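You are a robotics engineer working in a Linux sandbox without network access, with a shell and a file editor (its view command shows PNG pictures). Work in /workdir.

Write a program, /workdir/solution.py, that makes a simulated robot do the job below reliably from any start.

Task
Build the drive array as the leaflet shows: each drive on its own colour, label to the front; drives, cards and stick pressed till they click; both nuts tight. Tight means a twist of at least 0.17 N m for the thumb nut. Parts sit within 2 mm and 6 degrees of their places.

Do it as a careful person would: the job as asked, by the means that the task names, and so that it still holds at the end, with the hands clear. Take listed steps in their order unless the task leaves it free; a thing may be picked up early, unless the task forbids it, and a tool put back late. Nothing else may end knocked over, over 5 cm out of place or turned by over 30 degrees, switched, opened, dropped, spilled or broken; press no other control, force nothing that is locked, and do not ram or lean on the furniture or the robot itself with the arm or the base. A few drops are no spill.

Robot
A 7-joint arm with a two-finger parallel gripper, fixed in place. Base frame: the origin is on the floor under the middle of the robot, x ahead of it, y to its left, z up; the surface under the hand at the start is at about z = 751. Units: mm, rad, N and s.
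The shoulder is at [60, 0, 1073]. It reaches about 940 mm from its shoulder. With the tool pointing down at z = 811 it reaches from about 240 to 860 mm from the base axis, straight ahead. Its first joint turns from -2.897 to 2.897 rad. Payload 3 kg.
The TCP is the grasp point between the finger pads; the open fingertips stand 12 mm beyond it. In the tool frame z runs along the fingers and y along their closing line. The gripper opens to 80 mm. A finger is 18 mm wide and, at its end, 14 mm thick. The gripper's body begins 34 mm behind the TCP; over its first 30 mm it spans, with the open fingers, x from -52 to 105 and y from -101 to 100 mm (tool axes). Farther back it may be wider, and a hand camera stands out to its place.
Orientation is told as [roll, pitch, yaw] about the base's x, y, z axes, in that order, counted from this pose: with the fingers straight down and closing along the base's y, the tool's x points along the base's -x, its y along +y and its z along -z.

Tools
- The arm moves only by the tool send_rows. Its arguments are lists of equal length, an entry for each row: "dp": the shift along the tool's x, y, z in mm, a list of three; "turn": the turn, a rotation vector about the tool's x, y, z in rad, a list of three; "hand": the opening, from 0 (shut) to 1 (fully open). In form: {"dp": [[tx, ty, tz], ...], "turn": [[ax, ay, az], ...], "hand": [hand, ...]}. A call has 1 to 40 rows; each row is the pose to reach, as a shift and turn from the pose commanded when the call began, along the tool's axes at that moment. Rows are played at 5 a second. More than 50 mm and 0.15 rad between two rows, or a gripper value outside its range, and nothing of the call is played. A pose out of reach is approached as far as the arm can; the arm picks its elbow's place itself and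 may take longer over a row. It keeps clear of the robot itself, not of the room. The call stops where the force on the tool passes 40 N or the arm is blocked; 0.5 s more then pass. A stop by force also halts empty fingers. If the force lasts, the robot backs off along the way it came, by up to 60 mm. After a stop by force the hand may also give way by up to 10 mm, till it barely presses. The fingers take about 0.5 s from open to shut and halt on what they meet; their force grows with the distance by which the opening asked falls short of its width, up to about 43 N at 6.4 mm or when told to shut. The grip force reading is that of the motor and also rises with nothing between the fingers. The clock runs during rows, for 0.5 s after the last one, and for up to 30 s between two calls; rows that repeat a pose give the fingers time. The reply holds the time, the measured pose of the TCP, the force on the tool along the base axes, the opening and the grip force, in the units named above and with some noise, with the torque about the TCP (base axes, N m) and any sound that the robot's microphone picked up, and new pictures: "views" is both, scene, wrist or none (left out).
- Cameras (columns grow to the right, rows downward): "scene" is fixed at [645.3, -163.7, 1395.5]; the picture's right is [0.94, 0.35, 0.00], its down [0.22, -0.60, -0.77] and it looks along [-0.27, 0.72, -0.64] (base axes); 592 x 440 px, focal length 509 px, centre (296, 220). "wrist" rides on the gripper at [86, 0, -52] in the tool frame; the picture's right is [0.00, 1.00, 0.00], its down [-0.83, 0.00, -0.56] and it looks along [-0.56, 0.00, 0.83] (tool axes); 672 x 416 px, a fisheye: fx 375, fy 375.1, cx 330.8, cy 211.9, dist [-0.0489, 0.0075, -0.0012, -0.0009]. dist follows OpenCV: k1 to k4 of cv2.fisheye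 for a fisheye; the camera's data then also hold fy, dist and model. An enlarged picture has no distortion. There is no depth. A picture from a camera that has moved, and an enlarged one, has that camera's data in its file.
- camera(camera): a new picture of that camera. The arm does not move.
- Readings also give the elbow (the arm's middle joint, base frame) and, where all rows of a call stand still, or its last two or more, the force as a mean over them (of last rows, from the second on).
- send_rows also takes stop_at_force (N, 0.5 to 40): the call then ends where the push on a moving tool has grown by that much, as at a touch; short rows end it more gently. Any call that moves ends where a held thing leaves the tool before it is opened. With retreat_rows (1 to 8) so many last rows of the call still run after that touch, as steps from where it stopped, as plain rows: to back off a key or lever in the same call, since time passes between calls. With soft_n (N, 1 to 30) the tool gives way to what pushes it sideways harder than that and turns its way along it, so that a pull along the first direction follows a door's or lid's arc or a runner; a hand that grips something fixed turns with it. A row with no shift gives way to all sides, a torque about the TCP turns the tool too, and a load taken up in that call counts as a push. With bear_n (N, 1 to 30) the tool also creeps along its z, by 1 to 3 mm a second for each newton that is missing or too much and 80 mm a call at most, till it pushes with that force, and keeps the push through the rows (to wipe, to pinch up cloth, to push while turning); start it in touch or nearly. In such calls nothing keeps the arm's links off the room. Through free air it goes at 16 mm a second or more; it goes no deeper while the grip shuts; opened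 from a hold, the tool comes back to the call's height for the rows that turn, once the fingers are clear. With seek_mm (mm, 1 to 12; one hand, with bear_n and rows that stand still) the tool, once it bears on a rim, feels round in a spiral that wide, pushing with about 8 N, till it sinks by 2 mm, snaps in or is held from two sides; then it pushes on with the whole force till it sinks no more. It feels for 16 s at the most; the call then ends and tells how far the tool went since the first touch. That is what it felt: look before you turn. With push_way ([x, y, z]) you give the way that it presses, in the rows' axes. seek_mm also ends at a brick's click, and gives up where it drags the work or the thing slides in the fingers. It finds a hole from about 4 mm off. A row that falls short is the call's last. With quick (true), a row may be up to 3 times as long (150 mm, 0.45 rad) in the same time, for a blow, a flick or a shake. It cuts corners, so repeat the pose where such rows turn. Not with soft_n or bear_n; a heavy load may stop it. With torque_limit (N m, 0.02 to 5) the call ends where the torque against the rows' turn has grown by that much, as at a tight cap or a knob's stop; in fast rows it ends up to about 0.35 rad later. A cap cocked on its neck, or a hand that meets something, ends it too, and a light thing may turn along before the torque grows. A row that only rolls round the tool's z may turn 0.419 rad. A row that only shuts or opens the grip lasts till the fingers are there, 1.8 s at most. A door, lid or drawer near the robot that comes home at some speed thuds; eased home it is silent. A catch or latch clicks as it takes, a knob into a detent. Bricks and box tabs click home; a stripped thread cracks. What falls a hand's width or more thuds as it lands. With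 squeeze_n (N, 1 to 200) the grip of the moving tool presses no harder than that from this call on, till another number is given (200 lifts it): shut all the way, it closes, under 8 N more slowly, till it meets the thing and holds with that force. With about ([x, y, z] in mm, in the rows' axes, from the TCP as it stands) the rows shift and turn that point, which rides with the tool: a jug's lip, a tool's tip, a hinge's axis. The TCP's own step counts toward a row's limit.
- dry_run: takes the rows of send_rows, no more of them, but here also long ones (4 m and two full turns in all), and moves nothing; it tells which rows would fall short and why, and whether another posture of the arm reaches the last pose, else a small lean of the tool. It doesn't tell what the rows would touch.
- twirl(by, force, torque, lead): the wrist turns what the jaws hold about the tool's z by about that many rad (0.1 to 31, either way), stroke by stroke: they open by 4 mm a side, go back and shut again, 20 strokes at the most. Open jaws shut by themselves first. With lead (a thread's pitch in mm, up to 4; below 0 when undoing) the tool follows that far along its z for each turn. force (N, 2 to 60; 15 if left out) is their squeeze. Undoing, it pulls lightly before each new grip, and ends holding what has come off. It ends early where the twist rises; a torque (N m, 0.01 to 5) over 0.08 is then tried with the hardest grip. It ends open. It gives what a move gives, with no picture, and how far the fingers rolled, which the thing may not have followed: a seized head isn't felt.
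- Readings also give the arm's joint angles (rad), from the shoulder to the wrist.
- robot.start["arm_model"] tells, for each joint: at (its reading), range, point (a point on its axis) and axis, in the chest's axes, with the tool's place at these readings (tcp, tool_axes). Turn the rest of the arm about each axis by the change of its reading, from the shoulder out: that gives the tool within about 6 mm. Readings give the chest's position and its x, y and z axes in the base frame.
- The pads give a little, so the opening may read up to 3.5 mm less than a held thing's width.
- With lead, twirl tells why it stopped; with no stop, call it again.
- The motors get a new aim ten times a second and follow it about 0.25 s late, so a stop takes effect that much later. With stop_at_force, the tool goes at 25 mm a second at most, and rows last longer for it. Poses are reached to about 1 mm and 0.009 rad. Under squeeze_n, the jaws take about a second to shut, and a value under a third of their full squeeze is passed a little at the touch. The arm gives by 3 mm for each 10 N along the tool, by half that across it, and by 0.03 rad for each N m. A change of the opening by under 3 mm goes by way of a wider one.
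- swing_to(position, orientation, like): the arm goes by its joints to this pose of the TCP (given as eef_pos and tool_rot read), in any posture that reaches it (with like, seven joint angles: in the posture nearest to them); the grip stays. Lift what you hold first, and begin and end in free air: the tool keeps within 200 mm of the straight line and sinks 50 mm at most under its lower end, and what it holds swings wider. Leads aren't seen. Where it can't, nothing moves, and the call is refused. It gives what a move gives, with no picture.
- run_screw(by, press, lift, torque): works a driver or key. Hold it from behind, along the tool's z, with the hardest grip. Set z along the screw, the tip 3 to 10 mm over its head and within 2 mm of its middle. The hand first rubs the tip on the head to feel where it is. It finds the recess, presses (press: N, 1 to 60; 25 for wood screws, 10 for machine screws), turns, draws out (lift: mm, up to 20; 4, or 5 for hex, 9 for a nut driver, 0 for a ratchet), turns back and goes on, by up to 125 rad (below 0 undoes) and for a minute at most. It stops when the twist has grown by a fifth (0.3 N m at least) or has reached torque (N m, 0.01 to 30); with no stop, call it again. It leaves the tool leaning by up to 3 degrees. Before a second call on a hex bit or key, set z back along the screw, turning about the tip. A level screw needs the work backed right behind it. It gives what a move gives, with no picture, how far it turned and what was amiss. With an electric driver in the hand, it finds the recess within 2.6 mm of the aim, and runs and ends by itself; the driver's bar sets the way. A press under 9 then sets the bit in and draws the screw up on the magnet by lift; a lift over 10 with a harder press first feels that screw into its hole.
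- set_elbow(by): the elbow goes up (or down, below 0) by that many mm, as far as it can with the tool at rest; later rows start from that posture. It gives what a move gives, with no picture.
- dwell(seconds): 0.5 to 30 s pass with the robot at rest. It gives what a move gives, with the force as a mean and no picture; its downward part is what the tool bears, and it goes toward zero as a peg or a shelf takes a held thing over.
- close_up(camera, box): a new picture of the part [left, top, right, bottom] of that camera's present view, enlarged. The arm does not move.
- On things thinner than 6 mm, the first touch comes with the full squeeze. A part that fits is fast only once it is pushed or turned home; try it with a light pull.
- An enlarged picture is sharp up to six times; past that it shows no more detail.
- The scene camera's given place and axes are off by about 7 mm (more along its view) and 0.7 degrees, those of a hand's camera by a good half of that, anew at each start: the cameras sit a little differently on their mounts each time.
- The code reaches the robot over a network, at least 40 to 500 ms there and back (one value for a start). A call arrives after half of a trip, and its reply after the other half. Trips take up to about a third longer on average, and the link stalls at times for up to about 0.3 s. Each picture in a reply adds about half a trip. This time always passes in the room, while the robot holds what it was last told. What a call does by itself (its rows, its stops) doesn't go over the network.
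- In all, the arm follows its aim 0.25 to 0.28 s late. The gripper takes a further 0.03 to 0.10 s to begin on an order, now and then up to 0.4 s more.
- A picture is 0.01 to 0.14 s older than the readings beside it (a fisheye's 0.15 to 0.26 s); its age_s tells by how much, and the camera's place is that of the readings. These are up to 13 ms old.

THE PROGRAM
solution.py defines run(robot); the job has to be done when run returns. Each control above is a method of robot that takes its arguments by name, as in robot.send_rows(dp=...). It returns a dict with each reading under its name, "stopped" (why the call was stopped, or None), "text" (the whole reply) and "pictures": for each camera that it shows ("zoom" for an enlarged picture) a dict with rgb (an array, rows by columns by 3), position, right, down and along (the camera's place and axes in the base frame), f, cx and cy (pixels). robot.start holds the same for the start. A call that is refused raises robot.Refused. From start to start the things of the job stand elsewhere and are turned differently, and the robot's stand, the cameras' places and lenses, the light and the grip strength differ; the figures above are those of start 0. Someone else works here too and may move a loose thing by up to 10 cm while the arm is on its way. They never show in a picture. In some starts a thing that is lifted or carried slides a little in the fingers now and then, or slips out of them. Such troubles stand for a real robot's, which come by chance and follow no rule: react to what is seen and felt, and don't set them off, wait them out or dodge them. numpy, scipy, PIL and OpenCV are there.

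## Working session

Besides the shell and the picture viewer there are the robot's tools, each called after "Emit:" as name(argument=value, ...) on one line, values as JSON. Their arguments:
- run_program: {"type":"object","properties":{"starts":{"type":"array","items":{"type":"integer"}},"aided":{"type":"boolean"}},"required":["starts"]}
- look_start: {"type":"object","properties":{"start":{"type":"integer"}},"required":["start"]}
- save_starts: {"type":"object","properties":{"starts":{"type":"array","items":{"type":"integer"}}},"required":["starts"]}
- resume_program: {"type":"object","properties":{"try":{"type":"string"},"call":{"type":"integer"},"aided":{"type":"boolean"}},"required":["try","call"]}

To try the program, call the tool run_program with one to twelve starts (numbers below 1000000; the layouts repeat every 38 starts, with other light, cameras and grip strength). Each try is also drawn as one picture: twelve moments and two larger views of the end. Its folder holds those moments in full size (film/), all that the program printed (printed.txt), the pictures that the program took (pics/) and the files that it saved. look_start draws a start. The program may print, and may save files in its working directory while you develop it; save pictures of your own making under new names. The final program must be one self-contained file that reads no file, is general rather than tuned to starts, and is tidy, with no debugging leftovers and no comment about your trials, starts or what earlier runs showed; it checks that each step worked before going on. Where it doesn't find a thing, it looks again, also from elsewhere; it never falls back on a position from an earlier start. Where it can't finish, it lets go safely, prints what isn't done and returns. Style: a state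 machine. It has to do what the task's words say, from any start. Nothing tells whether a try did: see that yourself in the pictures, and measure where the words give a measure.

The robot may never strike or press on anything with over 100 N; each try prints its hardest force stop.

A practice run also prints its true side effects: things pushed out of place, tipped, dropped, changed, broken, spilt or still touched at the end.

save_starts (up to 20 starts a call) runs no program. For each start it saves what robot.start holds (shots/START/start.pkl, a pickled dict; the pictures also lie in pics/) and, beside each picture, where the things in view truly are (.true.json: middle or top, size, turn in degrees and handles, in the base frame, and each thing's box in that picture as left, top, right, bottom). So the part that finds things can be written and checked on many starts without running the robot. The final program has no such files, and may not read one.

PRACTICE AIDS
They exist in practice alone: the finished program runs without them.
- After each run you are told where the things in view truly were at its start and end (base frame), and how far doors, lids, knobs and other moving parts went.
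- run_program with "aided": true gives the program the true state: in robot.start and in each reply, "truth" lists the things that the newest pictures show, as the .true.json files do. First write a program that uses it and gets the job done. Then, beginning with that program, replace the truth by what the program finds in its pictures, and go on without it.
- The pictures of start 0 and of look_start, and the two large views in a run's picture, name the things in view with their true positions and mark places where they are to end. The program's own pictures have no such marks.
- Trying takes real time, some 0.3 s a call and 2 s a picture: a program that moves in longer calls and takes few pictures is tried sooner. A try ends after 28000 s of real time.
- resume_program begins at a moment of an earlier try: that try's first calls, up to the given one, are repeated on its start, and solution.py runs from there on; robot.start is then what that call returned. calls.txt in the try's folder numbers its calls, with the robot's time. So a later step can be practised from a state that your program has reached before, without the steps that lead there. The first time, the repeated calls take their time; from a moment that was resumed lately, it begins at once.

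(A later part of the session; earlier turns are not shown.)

```bash
cd /workdir; cat src/70_job.py
```

```text
# ----------------------------------------------------------------------------- the job

# How a part was felt to sit: not yet home; down at its seat; clicked, pressed or screwed home.
LOOSELY, DOWN, FIRMLY = range(3)


class Job:
    """The state machine: each state is a method that returns the next one's name.

    part: the one in work; held: its pose in the tool's axes; goal: where it is taken to;
    target: the tool's pose when it is there; proud: how far above its seat it was left; sits: how it was felt to.
    """
    PATIENCE, TORQUES = 12, (0.25, 0.25, 0.25, 0.25, 0.24, 0.23, 0.22, 0.21)

    def __init__(self, robot):
        self.arm = Arm(robot)
        self.scene = Scene(self.arm)
        self.state, self.setbacks = 'orient', 0
        self.part = self.plan = self.held = self.origin = self.goal = self.target = None
        self.proud, self.tare, self.sits, self.stalled = 0.0, 0.0, LOOSELY, False

    def step(self):
        """Runs the present state; after a setback it goes on from an earlier one, till its patience is spent."""
        state = self.state
        try:
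            self.state = getattr(self, state)()
            return
        except Trouble as trouble:
            why, self.state = trouble.args
        except Exception as error:
            why, self.state = f'the step "{state}" broke off ({error!r})', 'recover'
        print(f'{self.part.name if self.part else "chassis"}: {why}')
        self.setbacks += 1
        if self.setbacks > self.PATIENCE:
            self.state = 'end' if state == 'give_up' else 'give_up'

    # ------------------------------------------------------------------------- taking stock

    def orient(self):
        arm, scene = self.arm, self.scene
        if self.setbacks:
            arm.swing(flat(yaw=-0.1 * self.setbacks) @ arm.home @ flat(yaw=0.7 * (-1) ** self.setbacks))
        if not (scene.orient({camera: scene.eyes.picture(camera) for camera in ('wrist', 'scene')})
                and scene.calibrate_hand_camera()):
            scene.room = None
            raise Trouble('it was not found', 'orient')
        return 'survey'

    def survey(self):
        scene = self.scene
        scene.sweep()
        if scene.measure_mat() > 70:
            raise Trouble('the mat is not where it seemed to be', 'survey')
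        scene.take_stock()
        if any(part.pose is None for part in scene.parts) and scene.surveys < 3:
            return 'survey'
        scene.step_aside()
        if not scene.calibrate_scene_camera():
            raise Trouble('the scene camera does not show it', 'orient')
        scene.measure_leaflet()
        self.setbacks = 0
        return 'choose'

    def search(self):
        scene = self.scene
        self.clear_hand()
        scene.sweep()
        scene.refit_chassis(scene.pictures)
        scene.take_stock()
        for part in scene.parts:
            if part.pose is None:
                scene.guess(part)
        return 'choose'

    def choose(self):
        waiting = [part for part in self.scene.parts if not part.done]
        if not waiting:
            return 'finish'
        due = [part for part in waiting if part.step == waiting[0].step]
        if len(due) == 2 and all(part.pose is not None for part in due):
            cost = self.scene.cost_of_order(*due)
            if cost > 2 and self.scene.cost_of_order(*due[::-1]) < cost - 0.1:
                due.reverse()
        self.part = min(due, key=lambda part: (part.hemmed, not part.strayed, part.pose is not None))
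        if self.part.pose is None:
            raise Trouble('it was not found', 'search')
        return 'locate'

    def over_seat(self, pose, within):
        """Whether the part, at that pose, is in or above a free seat, to within so many mm; that is then the goal."""
        part, chassis = self.part, self.scene.chassis
        for seat in self.scene.free_seats(part):
            if gap_between(part.model, raised(pose, (seat - pose)[2, 3]), seat) < within:
                self.goal, self.proud, self.sits = seat, np.clip((pose - seat)[2, 3], 0, part.entry), LOOSELY
                part.seat = inverse(chassis) @ seat
                return True
        return False

    # ------------------------------------------------------------------------- taking a part

    def make_plan(self):
        """Plans the part's way; returns the tool's pose for taking it, or the present one if there is none."""
        self.scene.room.allow_for(self.part.model, self.part.pose)
        self.plan = self.scene.planner(self.part).plan(self.part.pose, self.scene.free_seats(self.part))
        return self.plan.start @ self.plan.grip.hold if np.isfinite(self.plan.cost) else self.arm.aim

    def clearing(self, tool):
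        """How far the hand has to rise from that pose to be above the part."""
        return apply(self.part.pose, self.part.model.corners)[:, 2].max() - apply(tool, HAND_CORNERS)[:, 2].min()

    def locate(self):
        part, scene = self.part, self.scene
        self.clear_hand()
        if part.strayed:
            scene.study(part)
            if self.over_seat(part.pose, 3):
                part.strayed = False
                return 'check'
        pictures = [scene.look_at(part, self.make_plan())]
        found = scene.fit_loose(part, pictures, part.pose, 5)
        if found.quality < 0.75:
            found = max(found, scene.fit_loose(part, pictures, part.pose, 14), key=lambda f: f.quality)
        if found.quality < 0.45:
            raise part.missed()
        part.pose = found.pose
        scene.settle_facing(part, pictures)
        for slant in (0.35, 0.5, 0.65):
            if part.kind in FACES and part.facing < 0.7:
                scene.look_at_face(part, slant)

        tool = self.make_plan()
        if np.isinf(self.plan.cost):
            raise Trouble('the hand has no room for it', 'shove')
        if scene.room.margin(tool)[1] < 10:
            self.arm.set_grip(self.plan.openings[0])
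        scene.travel(raised(tool, scene.free_height(part, tool, self.arm.grip, self.clearing(tool) + 25)))
        pictures.append(scene.close_picture(part, part.pose))
        found = scene.fit_loose(part, pictures, part.pose, 2)
        if scene.fit_loose(part, pictures[1:], found.pose, 1).quality < 0.4:
            raise part.missed()
        self.plan = self.plan._replace(start=found.pose @ inverse(part.pose) @ self.plan.start)
        part.pose, part.strayed, part.misses = found.pose, False, []
        return 'pick'

    def shove(self):
        """Pushes a hemmed-in part into the open; where that cannot be, the step's other part goes first."""
        part, scene, arm = self.part, self.scene, self.arm
        plan = None if scene.in_holder(part.pose) else scene.planner(part).shove(part.pose)
        if plan:
            tool, way = plan.start @ plan.grip.hold, (plan.end - plan.start)[:3, 3] * [1, 1, 0]
            arm.set_grip(0)
            scene.travel(raised(tool, scene.free_height(part, tool, 0, self.clearing(tool) + 20)))
            if arm.lower(tool, TIP, (self.clearing(tool) + 8, 8, 3, 0.5), 3):
                arm.feel(shifted(arm.aim, way + 3 * unit(way)), 6, 4)
                part.pose = plan.end
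                arm.feel(shifted(arm.aim, -2 * unit(way)), 6)
        else:
            part.hemmed += 1
        part.lose()
        return 'search'

    def grasp_pose(self):
        """The planned grip; on a standing part the fingers close level, so that they do not lever it."""
        start, hold = self.plan.start, self.plan.grip.hold
        plumb = upright(start) and not self.scene.in_holder(start) and lean_of(start) < 0.07
        R = ((levelled(start, 0) if plumb else start) @ hold)[:3, :3]
        if upright(start):
            R = rot(np.cross(R[:, 1], unit(R[:, 1] * [1, 1, 0]))) @ R
        return frame(apply(start @ hold, PAD) - R @ PAD, R)

    def draw_round(self):
        """Shuts the fingers lightly on a part that lies aslant between them, and draws it off the wall as it turns."""
        arm, plan, tool = self.arm, self.plan, self.arm.aim
        for slant in np.linspace(plan.turn, 0, 7):
            pose = spun(plan.start, apply(tool, PAD), -slant)
            arm.grip = min(arm.grip, plan.grip.width / np.cos(slant) + 20 * abs(np.tan(slant)))
            arm.rows([shifted(tool, self.scene.room.off_wall(self.part.model, pose))] * 3, squeeze_n=5)
        arm.grip = 0.0
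        arm.rest(5)
        if np.linalg.norm(arm.force) > 6:
            arm.grip = plan.openings[0]
        arm.rest(5, squeeze_n=200)

    def pick(self):
        part, arm, grip, tool = self.part, self.arm, self.plan.grip, self.grasp_pose()
        arm.set_grip(self.plan.openings[0])
        self.tare, above = arm.weigh(), self.clearing(tool)
        foot, way = apply(part.pose, part.model.corners)[:, 2].min(), unit(UP - tool[2, 1] * tool[:3, 1])
        scraping = apply(tool, TIPS)[:, 2].min() < foot + 1
        if not arm.lower(tool, PAD, (above + 14, above + 6, 8) + ((3, -1.5) if scraping else (0,)), way=way):
            if arm.pose[2, 3] - tool[2, 3] > 2.5 or apply(arm.pose, TIPS)[:, 2].min() > foot + 3:
                part.strayed = True
                raise Trouble('the fingers met something beside it', 'locate')
        error = inverse(arm.pose) @ tool
        if self.plan.turn:
            self.draw_round()
        else:
            arm.set_grip(0)
        if not max(grip.width - 4.5, arm.SHUT) < arm.opening < grip.width + 1.5 + 25 * abs(self.plan.turn):
            arm.set_grip(self.plan.openings[0])
            part.strayed = True
            raise Trouble('the fingers did not close on it', 'locate')
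        self.held = frame(error[:3, 3] * [1, 0, 1], rot(rotvec(error[:3, :3]) * [0, 1, 0])) @ inverse(grip.hold)
        self.origin, self.stalled, arm.holding, part.pose = self.plan.start, False, True, None
        return 'lift'

    def lift(self):
        """Lifts the part a little; sets it back if it is stuck, or if it has slid and can be taken afresh."""
        part, arm, taken_at = self.part, self.arm, self.arm.aim
        if not arm.feel(raised(taken_at, 22), 10) or arm.weigh() - self.tare > part.weight + 1:
            arm.feel(taken_at, 5, 2)
            part.strayed = part.last is not None
            self.let_go(self.origin, self.plan.openings[0])
            raise Trouble('it did not come free of its holder', 'locate')
        seen = self.scene.fit_held(part, self.held, self.scene.held_pictures(part, self.held), [0])
        slide = (arm.pose @ self.held - arm.pose @ seen.pose)[2, 3]
        if seen.slid and slide > (13 if self.scene.in_holder(self.origin) else 5) and self.setbacks < 3:
            arm.feel(taken_at, 3, 1)
            if abs((arm.pose @ seen.pose - self.origin)[2, 3]) < 3:
                self.let_go(self.origin, self.plan.openings[0])
                raise Trouble('it slid in the fingers', 'locate')
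        return 'carry'

    def outline(self):
        """Corners of the hand and its load, which may have slid a little."""
        load = apply(self.held, self.part.model.corners)
        return np.vstack([hand_corners(self.arm.opening), load, load - 10 * self.held[:3, 2]])

    def carry(self):
        scene, outline = self.scene, self.outline()
        scene.travel(scene.showing_pose(self.part, self.held, self.plan.end @ inverse(self.held), outline), outline)
        return 'examine'

    def follow_chassis(self):
        before = self.scene.chassis
        self.scene.refit_chassis([self.scene.eyes.picture('scene', padded(MODELS['chassis'], before, 100))])
        if self.plan.seated:
            self.plan = self.plan._replace(end=self.scene.chassis @ inverse(before) @ self.plan.end)

    def plan_onward(self, seats):
        return self.scene.planner(self.part, [self.plan.grip._replace(hold=inverse(self.held))]).onward(seats)

    def examine(self):
        """Measures how the part lies in the fingers, and plans anew if it has slid."""
        part, scene = self.part, self.scene
        pictures, pivots = scene.held_pictures(part, self.held), [0, 0.14, -0.14]
        if self.stalled:
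            self.follow_chassis()
            pivots += [0.28, -0.28]
        elif part.kind not in SWAYING:
            scene.refine_scene_camera(part, self.held, pictures)
        seen = scene.fit_held(part, self.held, pictures, pivots)
        if seen.slid or (seen.sure and (self.stalled or part.kind in SWAYING)):
            self.held = seen.pose
            if self.plan.seated or seen.slid:
                plan = self.plan_onward(scene.free_seats(part) if self.plan.seated else [])
                self.plan = plan if np.isfinite(plan.cost) else self.plan
        self.goal = self.plan.end
        if not self.plan.seated:
            return 'park'
        seat = min(scene.free_seats(part), key=lambda T: gap_between(part.model, T, self.goal))
        part.seat, self.proud = inverse(scene.chassis) @ seat, self.goal[2, 3] - seat[2, 3]
        return 'align'

    def let_go(self, pose, opening):
        """Opens the fingers, leaving the part at that pose, and draws them up from it."""
        arm = self.arm
        arm.set_grip(opening)
        self.held, self.part.pose = None, pose
        way = self.scene.free_height(self.part, arm.aim, arm.grip, self.clearing(arm.aim) + 8)
        if not arm.feel(raised(arm.aim, way), 5, 8):
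            raise Trouble('the fingers caught on something', 'recover')

    def clear_hand(self):
        self.scene.rise()
        self.arm.grip = 80.0

    def set_down(self, goal):
        arm, scene, tool = self.arm, self.scene, goal @ inverse(self.held)
        scene.travel(raised(tool, scene.free_height(self.part, tool, arm.opening, 30)), self.outline())
        if arm.lower(tool, self.held[:3, 3], (14, 6), 3):
            arm.feel(raised(arm.aim, -14), 3, 1)
        self.let_go(goal, max(self.plan.openings[1], arm.opening + 6))

    def park(self):
        """Stands the part on the mat, to take it with another grip."""
        self.part.parked, self.part.strayed = self.part.parked + 1, not upright(self.origin) or bool(self.plan.turn)
        self.set_down(self.goal)
        if self.part.parked > 5:
            raise Trouble('no grip takes it to its seat', 'locate')
        return 'locate'

    # ------------------------------------------------------------------------- setting a part in

    def align(self):
        part, scene, arm = self.part, self.scene, self.arm
        tool, outline = scene.chassis @ part.seat @ inverse(self.held), self.outline()
        scene.travel(raised(tool, scene.free_height(part, tool, arm.opening, part.entry + 22)), outline)
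        if not scene.check_chassis(part.seat[:3, 3], [(part.model, arm.pose @ self.held)]):
            scene.step_aside(outline)
            self.follow_chassis()
            raise Trouble('the chassis is not where it was', 'carry')
        self.goal = scene.chassis @ part.seat
        self.target = self.goal @ inverse(self.held)
        return 'insert'

    def height_left(self):
        """How far the foot of the held part, or else the fingertips, have still to go down."""
        point = TIP if self.held is None else self.held[:3, 3]
        return apply(self.arm.pose - self.target, point)[2]

    def sink(self, level, force, step=1):
        """Feels down to that height over the seat; tells whether it got there."""
        arm = self.arm
        if arm.feel(raised(arm.aim, level - self.height_left()), force, step) and self.height_left() > level + 1.5:
            arm.feel(raised(arm.aim, level - self.height_left()), max(force - arm.force[2], 2), step)
        return self.height_left() < level + 1.5

    def slide_in(self, bottom, force):
        """Feels the part down to that height over its seat, seeking its way where it catches."""
        arm = self.arm
        while self.height_left() > bottom + 1.5 and not arm.clicked:
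            left = self.height_left()
            push = 3 if self.part.kind == 'comb' and left > self.part.entry - 20 else force
            if 14 < left < self.part.entry - 14:
                arm.rest(3)
                arm.aim = shifted(arm.aim, np.round(0.12 * arm.force * [1, 1, 0]))
                free = self.sink(max(left - 20, 10, bottom), push, 3)
            else:
                free = self.sink(max(left - 20, bottom), push)
            left = self.height_left()
            if not free and left > bottom + 1.5:
                arm.seek(min(push, 10), 4)
                if self.height_left() > left - 1.5:
                    return False
        return True

    def find_grooves(self):
        """Taps a drive down lightly, here and to either side, till its foot is between the combs' teeth."""
        arm, over = self.arm, self.arm.aim
        for offset in (0, 4, -4, 8, -8):
            arm.rows([shifted(over, offset * self.goal[:3, 1])] * 2)
            if self.sink(self.part.entry - 10, 4):
                arm.feel(raised(over, -23), 8, 2)
                return True
            arm.feel(raised(arm.aim, (over - arm.aim)[2, 3]), 4)
        return False

    def push_home(self, force):
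        """Sets the part in and presses it down; tells whether it was felt or heard to be home."""
        part, arm = self.part, self.arm
        if not self.slide_in(min(part.entry - 4, 9) if part.click else 0, force):
            return False
        if not arm.clicked:
            self.sink(-7, 16 if part.click else force)
        if part.click and not arm.clicked and self.height_left() > -2:
            self.sink(-12, 30)
        return -2.5 < self.height_left() < (2.5 if arm.clicked else 1.7)

    def safe_force(self):
        """The push that neither turns the part in the fingers nor jams it on the posts."""
        lever = np.linalg.norm(apply(inverse(self.held), PAD)[:2])
        return float(np.clip(300 / (lever + 12), 5, 6 if self.part.kind in ON_POSTS else 16))

    def insert(self):
        part, arm = self.part, self.arm
        arm.clicked, self.sits, bottom = False, LOOSELY, THREAD if part.kind == 'nut' else self.proud
        if part.click and self.safe_force() < 10:
            bottom = max(bottom, part.early)
        arm.lower(self.target, self.held[:3, 3], part.entry + np.array([14, 8, 3]))
        if self.height_left() > part.entry + 6 or (part.kind == 'drive' and not self.find_grooves()):
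            entered = False
        elif bottom > 1:
            entered = self.slide_in(bottom + (part.kind == 'nut'), self.safe_force())
        else:
            entered = self.push_home(self.safe_force())
            self.sits = FIRMLY if entered and arm.clicked else DOWN if entered and not part.click else LOOSELY
        left = self.height_left()
        if part.kind == 'nut':
            entered &= left > THREAD - 2
        else:
            entered |= arm.clicked or -2.5 < left < min(part.entry / 2, 3.5)
        if not entered and (arm.feel(raised(arm.aim, 12), 4, 2) or left > part.entry - 3):
            self.stalled = True
            raise Trouble('it does not go in', 'carry')
        return 'release'

    def release(self):
        self.proud = max(self.height_left(), 0.0)
        self.let_go(self.goal, self.plan.openings[1])
        return 'check'

    def check(self):
        """Looks whether the part is down in its seat."""
        part, scene, heights = self.part, self.scene, np.arange(0, self.proud + 10, 3)
        self.clear_hand()
        fits = scene.fit_seated(part, self.goal, heights)
        if self.sits == LOOSELY and max(map(evidence, fits)) < 4:
            part.pose = self.goal
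            scene.look_at(part, self.arm.aim)
            scene.check_chassis(part.seat[:3, 3], [])
            self.goal = scene.chassis @ part.seat
            fits = scene.fit_seated(part, self.goal, heights)
        best = max(fits, key=lambda f: f.quality)
        self.proud = best.pose[2, 3] - self.goal[2, 3]
        if self.sits == FIRMLY:
            home = self.proud < 2 or best.quality < max(fits[0].quality + 0.25, 0.6)
        elif self.sits == DOWN:
            home = self.proud < 1.5 or best.quality < 0.6
        else:
            home = self.proud < 1.5 and best.quality > 0.6 and not part.click and part.kind != 'nut'
        if home:
            part.done, part.pose, self.setbacks = True, self.goal, 0
            return 'choose'
        if best.quality < 0.35:
            part.pose, part.last, part.strayed = self.goal, self.goal, True
            raise Trouble('it is not at its seat', 'locate')
        part.pose = best.pose
        if self.sits == FIRMLY:
            raise Trouble('it is not down in its seat', 'tighten' if part.kind == 'nut' else 'locate')
        return 'tighten' if part.kind == 'nut' else 'press'

    def press(self):
        """Presses the part home with the tips of the shut fingers."""
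        part, scene, arm = self.part, self.scene, self.arm
        planner = scene.planner(part, presses_of(part.kind)) if presses_of(part.kind) else None
        costs = planner.costs + planner.choose([self.goal], {0: 0}).cost if planner else np.array([np.inf])
        if np.isinf(costs.min()) or self.proud > 14:
            raise Trouble('it is not down in its seat', 'locate')
        self.target = self.goal @ planner.holds[costs.argmin()]
        arm.set_grip(0)
        scene.travel(raised(self.target, scene.free_height(part, self.target, 0, self.proud + 20)))
        arm.clicked = False
        arm.lower(self.target, TIP, self.proud + np.array([12, 6]))
        if not self.push_home(10):
            raise Trouble('it cannot be pressed home', 'locate')
        self.proud, self.sits = 0.0, FIRMLY
        return 'check'

    def screw_down(self, seat, proud):
        """Twirls the nut that stands so far above its seat till it is tight; tells whether it is."""
        arm, scene = self.arm, self.scene
        tools = np.array([frame(seat[:3, 3] + UP * (19 + proud), turn[:3, :3] @ TOOL_DOWN) for turn in self.part.twins])
        tool = tools[np.abs(arm.chain.solve(tools).joints[:, 5] + 1.8).argmin()]
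        scene.travel(raised(tool, 45))
        arm.set_grip(34)
        heights = (24, 16, 6, 0)
        for torque in self.TORQUES:
            if not arm.lower(tool, PAD, heights):
                break
            stop = arm.twirl(4 * np.pi, torque)
            if stop:
                arm.set_grip(36)
                return 'twist' in stop
            turn = flat(*seat[:2, 3], arm.pose[2, 3], yaw_of(arm.pose @ frame(R=TOOL_DOWN)))
            tool, heights = turn @ frame(R=TOOL_DOWN), (5, 0)
        return False

    def tighten(self):
        self.sits = FIRMLY if self.screw_down(self.goal, self.proud) else LOOSELY
        if self.sits == LOOSELY:
            raise Trouble('it has not come tight', 'check')
        return 'check'

    # ------------------------------------------------------------------------- mishaps and the end

    def trace(self):
        """Where to look for a part that the fingers no longer hold: at its seat, where it stood, or all over."""
        part, pose, self.held = self.part, self.arm.pose @ self.held, None
        if self.over_seat(pose, 10):
            return 'check'
        part.pose, part.last, part.strayed = self.origin if distance(pose, self.origin) < 40 else None, pose, True
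        return 'search' if part.pose is None else 'locate'

    def lost(self):
        arm = self.arm
        arm.rest(5)
        arm.holding = self.stalled = arm.opening > arm.SHUT
        return 'carry' if arm.holding else self.trace()

    def recover(self):
        """The arm has met something; it draws up, and leaves what it holds if that is stuck."""
        arm, state = self.arm, 'search' if self.part else 'orient'
        if 'out of reach' in str(arm.stopped):
            arm.unwind()
        if self.held is not None:
            self.stalled = True
            if arm.feel(raised(arm.aim, 20), 8, 2):
                return 'carry'
            arm.set_grip(self.plan.openings[1])
            state = self.trace()
        arm.rows(line(arm.aim, raised(arm.aim, 40), 4), soft_n=2)
        return state

    def finish(self):
        """Tries the first nut again, since the second one draws the plate down too."""
        self.part = next(p for p in self.scene.parts if p.kind == 'nut' and p is not self.part)
        if not self.screw_down(self.part.pose, 0.0):
            raise Trouble('it has not come tight', 'finish')
        self.scene.travel(self.arm.home)
        print('The drive array is built.')
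        return 'end'

    def give_up(self):
        """Tells what is left, sets down what the hand holds, and draws the hand clear."""
        print('Not done:', ', '.join(p.name for p in self.scene.parts if not p.done) or 'the last try of the nuts')
        if self.held is not None:
            plan = self.plan_onward([])
            self.set_down(plan.end if np.isfinite(plan.cost) else self.origin)
        if self.scene.room:
            self.scene.rise()
        return 'end'


def run(robot):
    job = Job(robot)
    while job.state != 'end':
        job.step()
```

```bash
cd /workdir; cat src/35_finder.py; cat src/30_vision.py
```

```text
# ----------------------------------------------------------------------------- finding things

PALETTE = {
    'mat': (172, 160, 132), 'board': (50, 86, 60), 'purple': (112, 80, 135), 'teal': (55, 100, 98),
    'crimson': (105, 45, 40), 'white': (215, 207, 183), 'orange': (260, 152, 80), 'black': (72, 71, 69),
    'steel': (150, 146, 139), 'brass': (215, 168, 76), 'red': (205, 75, 66), 'yellow': (235, 195, 62),
    'green': (82, 158, 90), 'blue': (76, 112, 192),
}


def shade(rgb):
    """Two measures of hue and one of brightness, all of which the light merely shifts."""
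    r, g, b = np.moveaxis(np.log(np.float32(rgb) + 12), -1, 0)
    return np.stack([r - g, b - g, (r + g + b) / 3], -1)


def likeness(shades, colour):
    """From 0 to 1; a colour may show paler or deeper, and darker or lighter, than it is."""
    aim = shade(PALETTE[colour])
    depth = np.linalg.norm(aim[:2])
    way = aim[:2] / (depth + 1e-3)
    d = shades - aim
    along, across = d[..., :2] @ way, d[..., :2] @ [way[1], -way[0]]
    slack = 0.05 + 0.3 * depth * (colour != 'mat'), 0.05 + 0.12 * depth
    return np.float32(np.exp(-0.5 * ((along / slack[0]) ** 2 + (across / slack[1]) ** 2 + (d[..., 2] / 0.45) ** 2)))


def balance(picture, points):
    """Sets the picture's colour cast from points that mostly lie on the bare mat."""
    pixels = picture.project(points)
    pixels = pixels[picture.inside(pixels) & picture.unhidden(points)]
    if len(pixels) > 12:
        picture.cast = np.median(shade(sample(picture.rgb, pixels)), axis=0) - shade(PALETTE['mat'])


BINS = 8


def edge_layers(tone):
    """For each of BINS directions, how clearly an edge runs along it."""
    tone = cv2.GaussianBlur(tone, (0, 0), 0.6)
    gx, gy = (cv2.Sobel(tone, cv2.CV_32F, *d) / 4 for d in ((1, 0), (0, 1)))
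    xx, yy, xy = (cv2.blur(v.sum(-1), (3, 3)) for v in (gx * gx, gy * gy, gx * gy))
    size, angles = np.sqrt(xx + yy), np.float32(np.arange(BINS) * 2 * np.pi / BINS)[:, None, None]
    return np.maximum((yy - xx) * np.cos(angles) - 2 * xy * np.sin(angles), 0) / ((size + 0.6) * (size + 0.05))


def layer_of(slants):
    return np.rint(slants / np.pi * BINS).astype(int) % BINS


# lines: middles and spans of level edge pieces; patches: (colour, points, weight); period: of its turn
Template = namedtuple('Template', 'lines patches period')


class Overview:
    """Pictures laid onto level planes above a patch of the table, to find things by template."""

    def __init__(self, pictures, place, size, step):
        self.pictures, self.place, self.step = pictures, place, step
        x, y = np.meshgrid(*[np.arange(-s / 2, s / 2, step) for s in size])
        self.grid = np.stack([x, y, 0 * x], -1)
        self.maps = {}

    def views(self, z):
        points = apply(self.place, self.grid + UP * z)
        for picture in self.pictures:
            pixels = np.float32(picture.project(points))
            yield picture, pixels, picture.inside(pixels) & (sample(picture.past_robot, pixels) > 0)

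    def edge_maps(self, z):
        """For each direction, how clearly the pictures agree on an edge along it."""
        if z not in self.maps:
            total, count = 0, 0.5
            for picture, pixels, seen in self.views(z):
                total, count = total + seen * edge_layers(sample(picture.tone, pixels)), count + seen
            self.maps[z] = np.float32(total / count)
        return self.maps[z]

    def colour_map(self, z, colour):
        """How like the colour the pictures show each place; what they do not show may well be mat."""
        if (z, colour) not in self.maps:
            total, count = 0.25 * (colour == 'mat'), 0.5
            for picture, pixels, seen in self.views(z):
                total = total + seen * likeness(shade(sample(picture.rgb, pixels)) - picture.cast, colour)
                count = count + seen
            self.maps[z, colour] = np.float32(total / count)
        return self.maps[z, colour]

    def summed(self, layers, points, yaw):
        """For each place, the mean of the layers at the points turned by yaw."""
        h, w = self.grid.shape[:2]
        total = np.zeros((h, w), np.float32)
        for layer, (x, y) in zip(layers, np.rint(apply(flat(yaw=yaw), points)[:, :2] / self.step).astype(int)):
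            if abs(x) < w and abs(y) < h:
                total[max(0, -y):h - max(0, y), max(0, -x):w - max(0, x)] += \
                    layer[max(0, y):h - max(0, -y), max(0, x):w - max(0, -x)]
        return total / len(points)

    def find(self, template, count=1, apart=20.0, allowed=True):
        """The best matches as (score, pose), the best first."""
        points, spans = template.lines
        heights = [4 * int(round(z / 4)) for z in points[:, 2]]
        slants = np.arctan2(spans[:, 1], spans[:, 0])
        radius = np.linalg.norm(points[:, :2], axis=1).max()
        best = turn = np.zeros(self.grid.shape[:2], np.float32)
        for yaw in spaced(0, template.period, 1.6 * self.step / radius)[:-1]:
            lines = self.summed([self.edge_maps(z)[k] for z, k in zip(heights, layer_of(slants + yaw))], points, yaw)
            colours = sum(weight * self.summed([self.colour_map(p[0, 2], colour)] * len(p), p, yaw)
                          for colour, p, weight in template.patches)
            score = lines * (0.1 + np.maximum(colours, 0))
            best, turn = np.maximum(best, score), np.where(score > best, np.float32(yaw), turn)
        best, found = best * allowed, []
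        for _ in range(count):
            k = np.unravel_index(best.argmax(), best.shape)
            found.append((float(best[k]), self.place @ flat(*self.grid[k][:2], 0, turn[k])))
            best[np.linalg.norm(self.grid - self.grid[k], axis=-1) < apart] = 0
        return found


def ring(figure, step):
    return cut(figure, np.roll(figure, -1, 0), step)[:2]


def spread(pieces, count):
    """So many of the edge pieces, evenly spread along their length."""
    length = np.cumsum(np.linalg.norm(pieces[1], axis=1))
    pick = np.searchsorted(length, (np.arange(count) + 0.5) / count * length[-1])
    return pieces[0][pick], pieces[1][pick]


def lattice(xs, ys, z):
    return np.array([(x, y, z) for x in xs for y in ys], float)


def chassis_template():
    patches = [('board', lattice(range(-110, 111, 44), (-55, 55), BOARD), 0.6)]
    patches += [(colour, lattice((-18, 0, 18), (y - 3.5, y + 3.5), 20), 0.15) for colour, y in BAYS.items()]
    return Template(ring(rounded(248, 130, BOARD), 20), patches, 2 * np.pi)


def mat_template():
    inner, outer = (ring(rounded(*MAT + 2 * d, 0), 70)[0] for d in (-25, 25))
    middle = lattice(range(-330, 331, 60), (-110, 0, 110), 0)
    return Template(ring(rounded(*MAT, 0), 50), [('mat', inner, 0.6), ('mat', middle, 0.5), ('mat', outer, -0.9)], np.pi)


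def part_template(model, colours, rest=np.eye(4), period=2 * np.pi):
    """What a part shows from above as it rests; colours: one for each of its solids, or None."""
    points, spans = model.seen_edges(apply(inverse(rest), UP * 500))
    points, spans = apply(rest, points), spans @ rest[:3, :3].T
    level = np.abs(spans[:, 2]) < 0.3 * np.linalg.norm(spans, axis=1)
    patches = []
    for solid, colour in zip(model.solids, colours):
        if colour:
            corners = apply(rest, solid.vertices())
            low, high = corners.min(0), corners.max(0)
            z = 4 * int((high[2] - min(4.0, (high[2] - low[2]) / 2)) / 4 + 0.5)
            (x, y), size = (low + high)[:2] / 2, (high - low)[:2]
            for extent, weight in ((np.maximum(size - 4, 0.5), 1.0), (size + 12, -0.6)):
                figure = rounded(*extent, z, x, y, extent.min() / (2 if size.max() < 1.1 * size.min() < 30 else 8))
                patches.append((colour, spread(ring(figure, 1), 10)[0], weight / sum(map(bool, colours))))
    return Template(spread((points[level], spans[level]), 40), patches, period)


def cube(reach):
    """The whole-numbered points that lie that far from the origin along each axis, or nearer."""
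    return np.array(list(itertools.product(range(-reach, reach + 1), repeat=3)))


class Hunt:
    """Finds a part that may lie in any way, from coarse to fine; WAYS: directions all round, 15 degrees apart."""
    WAYS = unit(np.tan(np.pi / 12 * cube(3)[np.abs(cube(3)).max(1) == 3]))

    def __init__(self, pictures, part, table):
        model = part.model
        self.pictures, self.model, self.table = pictures, model, table
        self.lines = np.array([spread(model.seen_edges(model.middle + 300 * way), 32) for way in self.WAYS])
        solid = model.solids[part.colours.index(part.colour)]
        self.inside = solid.middle + 0.6 * solid.half * cube(1)[::2]
        self.likeness = [likeness(shade(p.rgb) - p.cast, part.colour) for p in pictures]

    def scores(self, poses, offsets, step):
        """How well edges and colour match, to about that step, for each pose shifted by each offset."""
        middles = placed(poses, self.model.middle[None])[:, 0]
        spot, sums = middles.mean(0), np.zeros((2, len(poses), len(offsets)), np.float32)
        for picture, like in zip(self.pictures, self.likeness):
            shrink = 2 / step * np.linalg.norm(picture.eye - spot) / picture.f[0]
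            tone, like = (cv2.resize(v, None, fx=shrink, fy=shrink, interpolation=cv2.INTER_AREA)
                          for v in (picture.tone, like))
            layers = np.pad(np.concatenate([edge_layers(tone), [like]]), [(0, 0), (40, 40), (40, 40)])
            size, row = np.array(layers.shape[:0:-1]), [1, layers.shape[2]]
            shifts = np.int32(np.rint((picture.project(spot + offsets) - picture.project(spot)) * shrink) @ row)
            sights = np.einsum('nij,ni->nj', poses[:, :3, :3], picture.eye - middles)
            points, spans = np.moveaxis(self.lines[(sights @ self.WAYS.T).argmax(1)], 1, 0)
            start, end, inside = (picture.project(placed(poses, v)) for v in (points, points + spans, self.inside))
            slants = np.arctan2(*np.moveaxis(end - start, -1, 0)[::-1])
            for total, pixels, layer in zip(sums, (start, inside), (layer_of(slants), BINS)):
                cells = np.int32(np.clip(np.int32((pixels + 0.5) * shrink + 40), 20, size - 21) @ row + layer * size.prod())
                for column in cells.T:
                    total += layers.take(column[:, None] + shifts, mode='clip') / len(cells.T)
        sunk = placed(poses, self.model.corners)[..., 2].min(1)[:, None] + offsets[:, 2] < self.table - 1.5 * step
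        return sums[0] * (0.3 * len(self.pictures) + sums[1]) * ~sunk

    def distinct(self, poses, count, step):
        """The first poses in which the part takes up different room."""
        extents = (placed(poses, self.model.corners) @ unit(cube(1)).T).max(1)
        kept = []
        for k, extent in enumerate(extents):
            if len(kept) < count and (np.abs(extents[kept] - extent).max(1) > step).all():
                kept.append(k)
        return poses[kept]

    def find(self, spot, count):
        """The likeliest poses with the part's middle near the spot."""
        back, angle = frame(-self.model.middle), np.pi / 12
        tilts = [rot(unit(np.cross(way, UP) + [1e-9, 0, 0]) * np.arccos(way[2])) for way in self.WAYS]
        poses = np.array([frame(spot, rot(UP * k * angle) @ R) for k in range(24) for R in tilts]) @ back
        step, reach = max(self.model.radius * angle / 2, 4.0), 4
        while True:
            scores = self.scores(poses, step * cube(reach), step)
            poses[:, :3, 3] += step * cube(reach)[scores.argmax(1)]
            poses = self.distinct(poses[np.argsort(-scores.max(1))[:1500]], 40, step)
            if step < 1.3:
                return poses[:count]
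            step, angle, reach = step / 2, angle / 2, 2
            turns = np.array([inverse(back) @ frame(R=rot(angle * v)) @ back for v in cube(1)])
            poses = np.vstack(poses[:, None] @ turns)

# ----------------------------------------------------------------------------- pictures and fitting

CAMERA_PLACE = np.array([86.39, 0.0, -52.1])
CAMERA_AXES = np.array([[0, 1, 0], [-0.8269, 0, -0.5624], [-0.5624, 0, 0.8269]])


class Picture:
    """A picture with its camera, which sits on `carrier`; screens: (solids, pose) of the robot."""

    def __init__(self, data, carrier, mount, screens):
        self.rgb = np.asarray(data['rgb'])
        self.size = np.array(self.rgb.shape[1::-1])
        self.f = np.array([data['f'], data.get('fy', data['f'])])
        self.centre = np.array([data['cx'], data['cy']]) - 0.5
        self.dist = data.get('dist') if data.get('model') == 'fisheye' else None
        self.given = np.array(data['position'], float), np.array([data[k] for k in ('right', 'down', 'along')], float)
        self.carrier, self.screens = carrier, screens
        self.cast = np.zeros(3, np.float32)
        self.correct(mount)

    def tone(self):
        return cv2.GaussianBlur(np.sqrt(np.float32(self.rgb) + 4), (0, 0), 0.8)

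    def correct(self, mount):
        """mount: how the camera truly sits, as shift (mm) and turn (mrad) in the carrier's axes."""
        R = self.carrier[:3, :3]
        self.eye = self.given[0] + R @ mount[:3]
        self.axes = self.given[1] @ rot(R @ mount[3:] / 1000).T

    def project(self, points):
        return self.pixels((points - self.eye) @ self.axes.T)

    def pixels(self, v):
        if self.dist is None:
            return v[..., :2] / np.maximum(v[..., 2:], 1e-3) * self.f + self.centre
        r = np.linalg.norm(v[..., :2], axis=-1, keepdims=True) + 1e-9
        a = np.minimum(np.arctan2(r, v[..., 2:]), 1.4)
        return v[..., :2] / r * a * np.polyval([*self.dist[::-1], 1], a * a) * self.f + self.centre

    def inside(self, pixels, border=2):
        return ((pixels > border) & (pixels < self.size - 1 - border)).all(-1)

    def unhidden(self, points, others=()):
        """Which points are hidden neither by the robot nor by the (model, pose) pairs."""
        return ~hidden_by(self.screens + [(m.solids, T) for m, T in others], self.eye, points)

    def shows(self, points, others=()):
        return self.inside(self.project(points)) & self.unhidden(points, others)

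    def past_robot(self):
        """For each pixel, 1 where the robot does not cover it."""
        free = np.ones(self.rgb.shape[:2], np.uint8)
        for solids, pose in self.screens:
            for solid in solids:
                v = (apply(pose, solid.middle + (solid.vertices() - solid.middle) * 1.25) - self.eye) @ self.axes.T
                if v[:, 2].min() > 5:
                    cv2.fillConvexPoly(free, cv2.convexHull(np.int32(np.clip(self.pixels(v), -3000, 3000))), 0)
        return free


def finger_solids(opening, sides=(-1, 1)):
    """From the pad up: width, inner and outer face, and the span along the tool's z."""
    steps = [(18.4, 0, 13.8, -6, 12), (19, 3, 17, -10, -6), (20, 6, 19.8, -15, -10),
             (20.5, 8, 23, -21, -15), (21, 9, 25.5, -34, -21)]
    return [Solid(width, outer - inner, z0, z1, 0, side * (opening + inner + outer) / 2)
            for side in sides for width, inner, outer, z0, z1 in steps]


def sample(image, pixels):
    grid = np.float32(pixels).reshape(len(pixels), -1, 2)
    values = cv2.remap(image, grid[..., 0], grid[..., 1], cv2.INTER_LINEAR, borderMode=cv2.BORDER_REPLICATE)
    return values.reshape(pixels.shape[:-1] + image.shape[2:])


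class Edges:
    """A model's edge pieces in one picture, with the strength of the colour step across each."""
    STEP = 0.5

    def __init__(self, picture, model, pose, reach, others=(), floor=-1.0):
        points, spans = model.seen_edges(apply(inverse(pose), picture.eye))
        world = apply(pose, points)
        pixel = picture.project(world)
        along = picture.project(apply(pose, points + spans / 2)) - picture.project(apply(pose, points - spans / 2))
        length = np.linalg.norm(along, axis=1)
        keep = picture.inside(pixel, 5) & picture.unhidden(world, others) & (points[:, 2] > floor) & (length > 1)
        self.picture, self.points, self.pixel = picture, points[keep], pixel[keep]
        self.normal = unit(along[keep])[:, ::-1] * [1, -1]
        self.scale = picture.f[0] / np.linalg.norm(world[keep] - picture.eye, axis=1)
        self.weight = np.minimum(length[keep] / self.scale / model.step, 1.0)
        if not keep.any():
            self.offsets, self.strength = np.zeros(3), np.zeros((0, 3))
            return
        n = int(np.clip(reach * self.scale.mean(), 3, 90) / self.STEP)
        self.offsets = np.arange(-n, n + 1) * self.STEP
        across = np.arange(-n - 2, n + 3) * self.STEP
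        grid = (self.pixel[:, None, None] + self.normal[:, None, None] * across[None, :, None, None]
                + along[keep][:, None, None] * np.linspace(-0.4, 0.4, 7)[None, None, :, None])
        profile = sample(picture.tone, grid).mean(2)
        self.strength = np.linalg.norm(profile[:, 4:] - profile[:, :-4], axis=-1)

    def shift(self, pose):
        """How far, in pixels, each piece lies from where it was sampled."""
        return ((self.picture.project(apply(pose, self.points)) - self.pixel) * self.normal).sum(1)

    def merit(self, blur):
        """Strength from 0 to 1, only where it peaks, spread over blur pixels."""
        s = np.float32(self.strength)
        crisp = np.maximum(s - cv2.blur(s, (25, 1), borderType=cv2.BORDER_REPLICATE) * 0.8, 0)
        width = 2 * int(blur / self.STEP / 2) + 1
        spread = cv2.dilate(crisp / (crisp + 0.35), np.ones((1, width), np.uint8))
        return cv2.GaussianBlur(spread, (0, 0), sigmaX=0.5 + width / 4, sigmaY=0.01)

    def match(self, window):
        """Picks the likeliest step within about window mm of each piece."""
        s = self.strength
        peak = np.zeros(s.shape, bool)
        peak[:, 1:-1] = (s[:, 1:-1] > s[:, :-2]) & (s[:, 1:-1] >= s[:, 2:])
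        near = np.exp(-0.5 * (self.offsets / np.maximum(window * self.scale, 1.2)[:, None]) ** 2)
        value = peak * s / (s + 0.5) * near
        row, k = np.arange(len(s)), np.clip(value.argmax(1), 1, s.shape[1] - 2)
        a, b, c = s[row, k - 1], s[row, k], s[row, k + 1]
        self.found = self.offsets[k] + self.STEP * np.clip(0.5 * (a - c) / np.minimum(a - 2 * b + c, -1e-6), -1, 1)
        self.trust = (value[row, k] > 0.02) * np.clip((b - 0.08) / 0.5, 0, 1)

    def misfit(self, pose):
        return (self.shift(pose) - self.found) / self.scale


Fit = namedtuple('Fit', 'pose quality edges spread')


def twisted(pose, basis, x, pivot):
    """The pose moved by x along basis (rows: shift and turn about the pivot, in the model's axes)."""
    twist = x @ basis
    R = rot(twist[3:])
    return pose @ frame(twist[:3] + pivot - R @ pivot, R)


def slopes(edges, pose, basis, pivot):
    return np.stack([edges.shift(twisted(pose, basis, x, pivot)) - edges.shift(pose)
                     for x in np.eye(len(basis)) * 0.01], 1) * 100


def search(sets, pose, basis, pivot, limits):
    """The best of a grid of moves along the first rows of basis."""
    step = max(0.35, np.prod(2 * np.array(limits)) ** (1 / len(limits)) / 9000 ** (1 / len(limits)))
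    grid = np.array(list(itertools.product(*[spaced(-v, v, step) for v in limits])))
    basis = basis[:len(limits)]
    score = -0.03 * ((grid / limits) ** 2).sum(1) * sum(e.weight.sum() for e in sets) / 3
    for e in sets:
        merit = e.merit(step * e.scale.mean())
        k = np.rint((grid @ slopes(e, pose, basis, pivot).T - e.offsets[0]) / e.STEP).astype(int)
        score += merit[np.arange(len(merit)), np.clip(k, 0, merit.shape[1] - 1)] @ e.weight
    return twisted(pose, basis, grid[score.argmax()], pivot), step


def fit(pictures, model, pose, basis, limits, doubt, pivot=None, others=(), floor=-1.0):
    """Fits a model to pictures, starting from pose.

    basis: the ways it may move, each scaled to move its edges by about 1 mm.  The first
    len(limits) ways are searched that far; doubt tells how far each way is expected to be off.
    """
    pivot = model.middle if pivot is None else pivot

    def gather(at, reach):
        sets = [Edges(p, model, at, reach, others, floor) for p in pictures]
        return [e for e in sets if len(e.points)]

    while len(limits):
        sets = gather(pose, 1.2 * np.linalg.norm(limits) + 1)
        if not sets:
            break
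        pose, step = search(sets, pose, basis, pivot, limits)
        limits = [min(v, 2.5 * step) for v in limits] if step > 0.6 else ()
    start, x = pose, np.zeros(len(basis))
    for window in (0.7, 0.5, 0.35, 0.3):
        sets = gather(pose, 3 * window)
        if not sets:
            return Fit(pose, 0.0, [], np.full(len(basis), 99.0))
        for e in sets:
            e.match(window)
        J = np.vstack([slopes(e, pose, basis, pivot) / e.scale[:, None] for e in sets])
        r = np.concatenate([e.misfit(pose) for e in sets])
        tolerance = np.concatenate([np.maximum(0.6 * window, 0.6 / e.scale) for e in sets])
        w = np.concatenate([e.weight * e.trust for e in sets])
        prior, dx = np.diag(1 / np.square(doubt)), np.zeros(len(basis))
        for _ in range(4):
            agree = 1 / (1 + ((r + J @ dx) / tolerance) ** 2) ** 2
            H = J.T * (w * agree / 0.3 ** 2) @ J + prior
            dx = -np.linalg.solve(H, J.T @ (w * agree / 0.3 ** 2 * r) + prior @ x)
        x += dx
        pose = twisted(start, basis, x, pivot)
    good = np.abs(r + J @ dx) < 2 * tolerance
    quality = w[good].sum() / max(sum(e.weight.sum() for e in sets), 4.0)
    return Fit(pose, quality, sets, np.sqrt(np.diag(np.linalg.inv(H))))


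def refit(pictures, found, model, basis, pivot=None, others=()):
    """The fit, bettered by searching all six ways of the basis, three at a time."""
    for order in ([3, 4, 5, 0, 1, 2], [0, 1, 2, 3, 4, 5], [2, 4, 5, 0, 1, 3]):
        tried = fit(pictures, model, found.pose, basis[order], [2] * 3, [1.5] * 6, pivot, others)
        found = max(found, tried, key=lambda f: f.quality)
    return found


def free_basis(model, R=np.eye(3)):
    """Shift along x and y, turn about z; then shift along z, turn about x and about y; R: the model's turn."""
    return np.kron(np.diag([1, 1 / model.radius]), R)[[0, 1, 5, 2, 3, 4]]


def evidence(found, chance=0.55):
    """By how many edge pieces those that were seen exceed the share that chance may give."""
    return (found.quality - chance) * sum(e.weight.sum() for e in found.edges)


def calibrate(sights, start, fits, doubt):
    """How a camera sits (see Picture.correct) and where the models are, as far as each is in doubt.

    sights: (picture, model) pairs, with all models at the pose `start`; fits: of those models to those pictures.
    """
    basis, doubt = free_basis(MODELS['chassis']), np.array(doubt)
    sets = [e for f in fits for e in f.edges]

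    def posed(x):
        for picture, _ in sights:
            picture.correct(x[:6])
        return twisted(start, basis, x[6:], np.zeros(3))

    def misfit(x):
        pose = posed(x)
        return np.concatenate([e.misfit(pose) * np.sqrt(e.weight * e.trust) for e in sets] + [0.2 * x / doubt])

    x = np.zeros(12)
    for window, loss, scale in ((0.6, 'soft_l1', 0.5), (0.4, 'cauchy', 0.2), (0.3, 'cauchy', 0.15)):
        x = least_squares(misfit, x, bounds=(-6 * doubt, 6 * doubt), loss=loss, f_scale=scale, x_scale=doubt).x
        pose = posed(x)
        sets = [e for e in (Edges(*sight, pose, 3 * window) for sight in sights) if len(e.points)]
        for e in sets:
            e.match(window)
    return x[:6], pose, np.median(np.abs(np.concatenate([e.misfit(pose)[e.trust > 0.5] for e in sets])))
```

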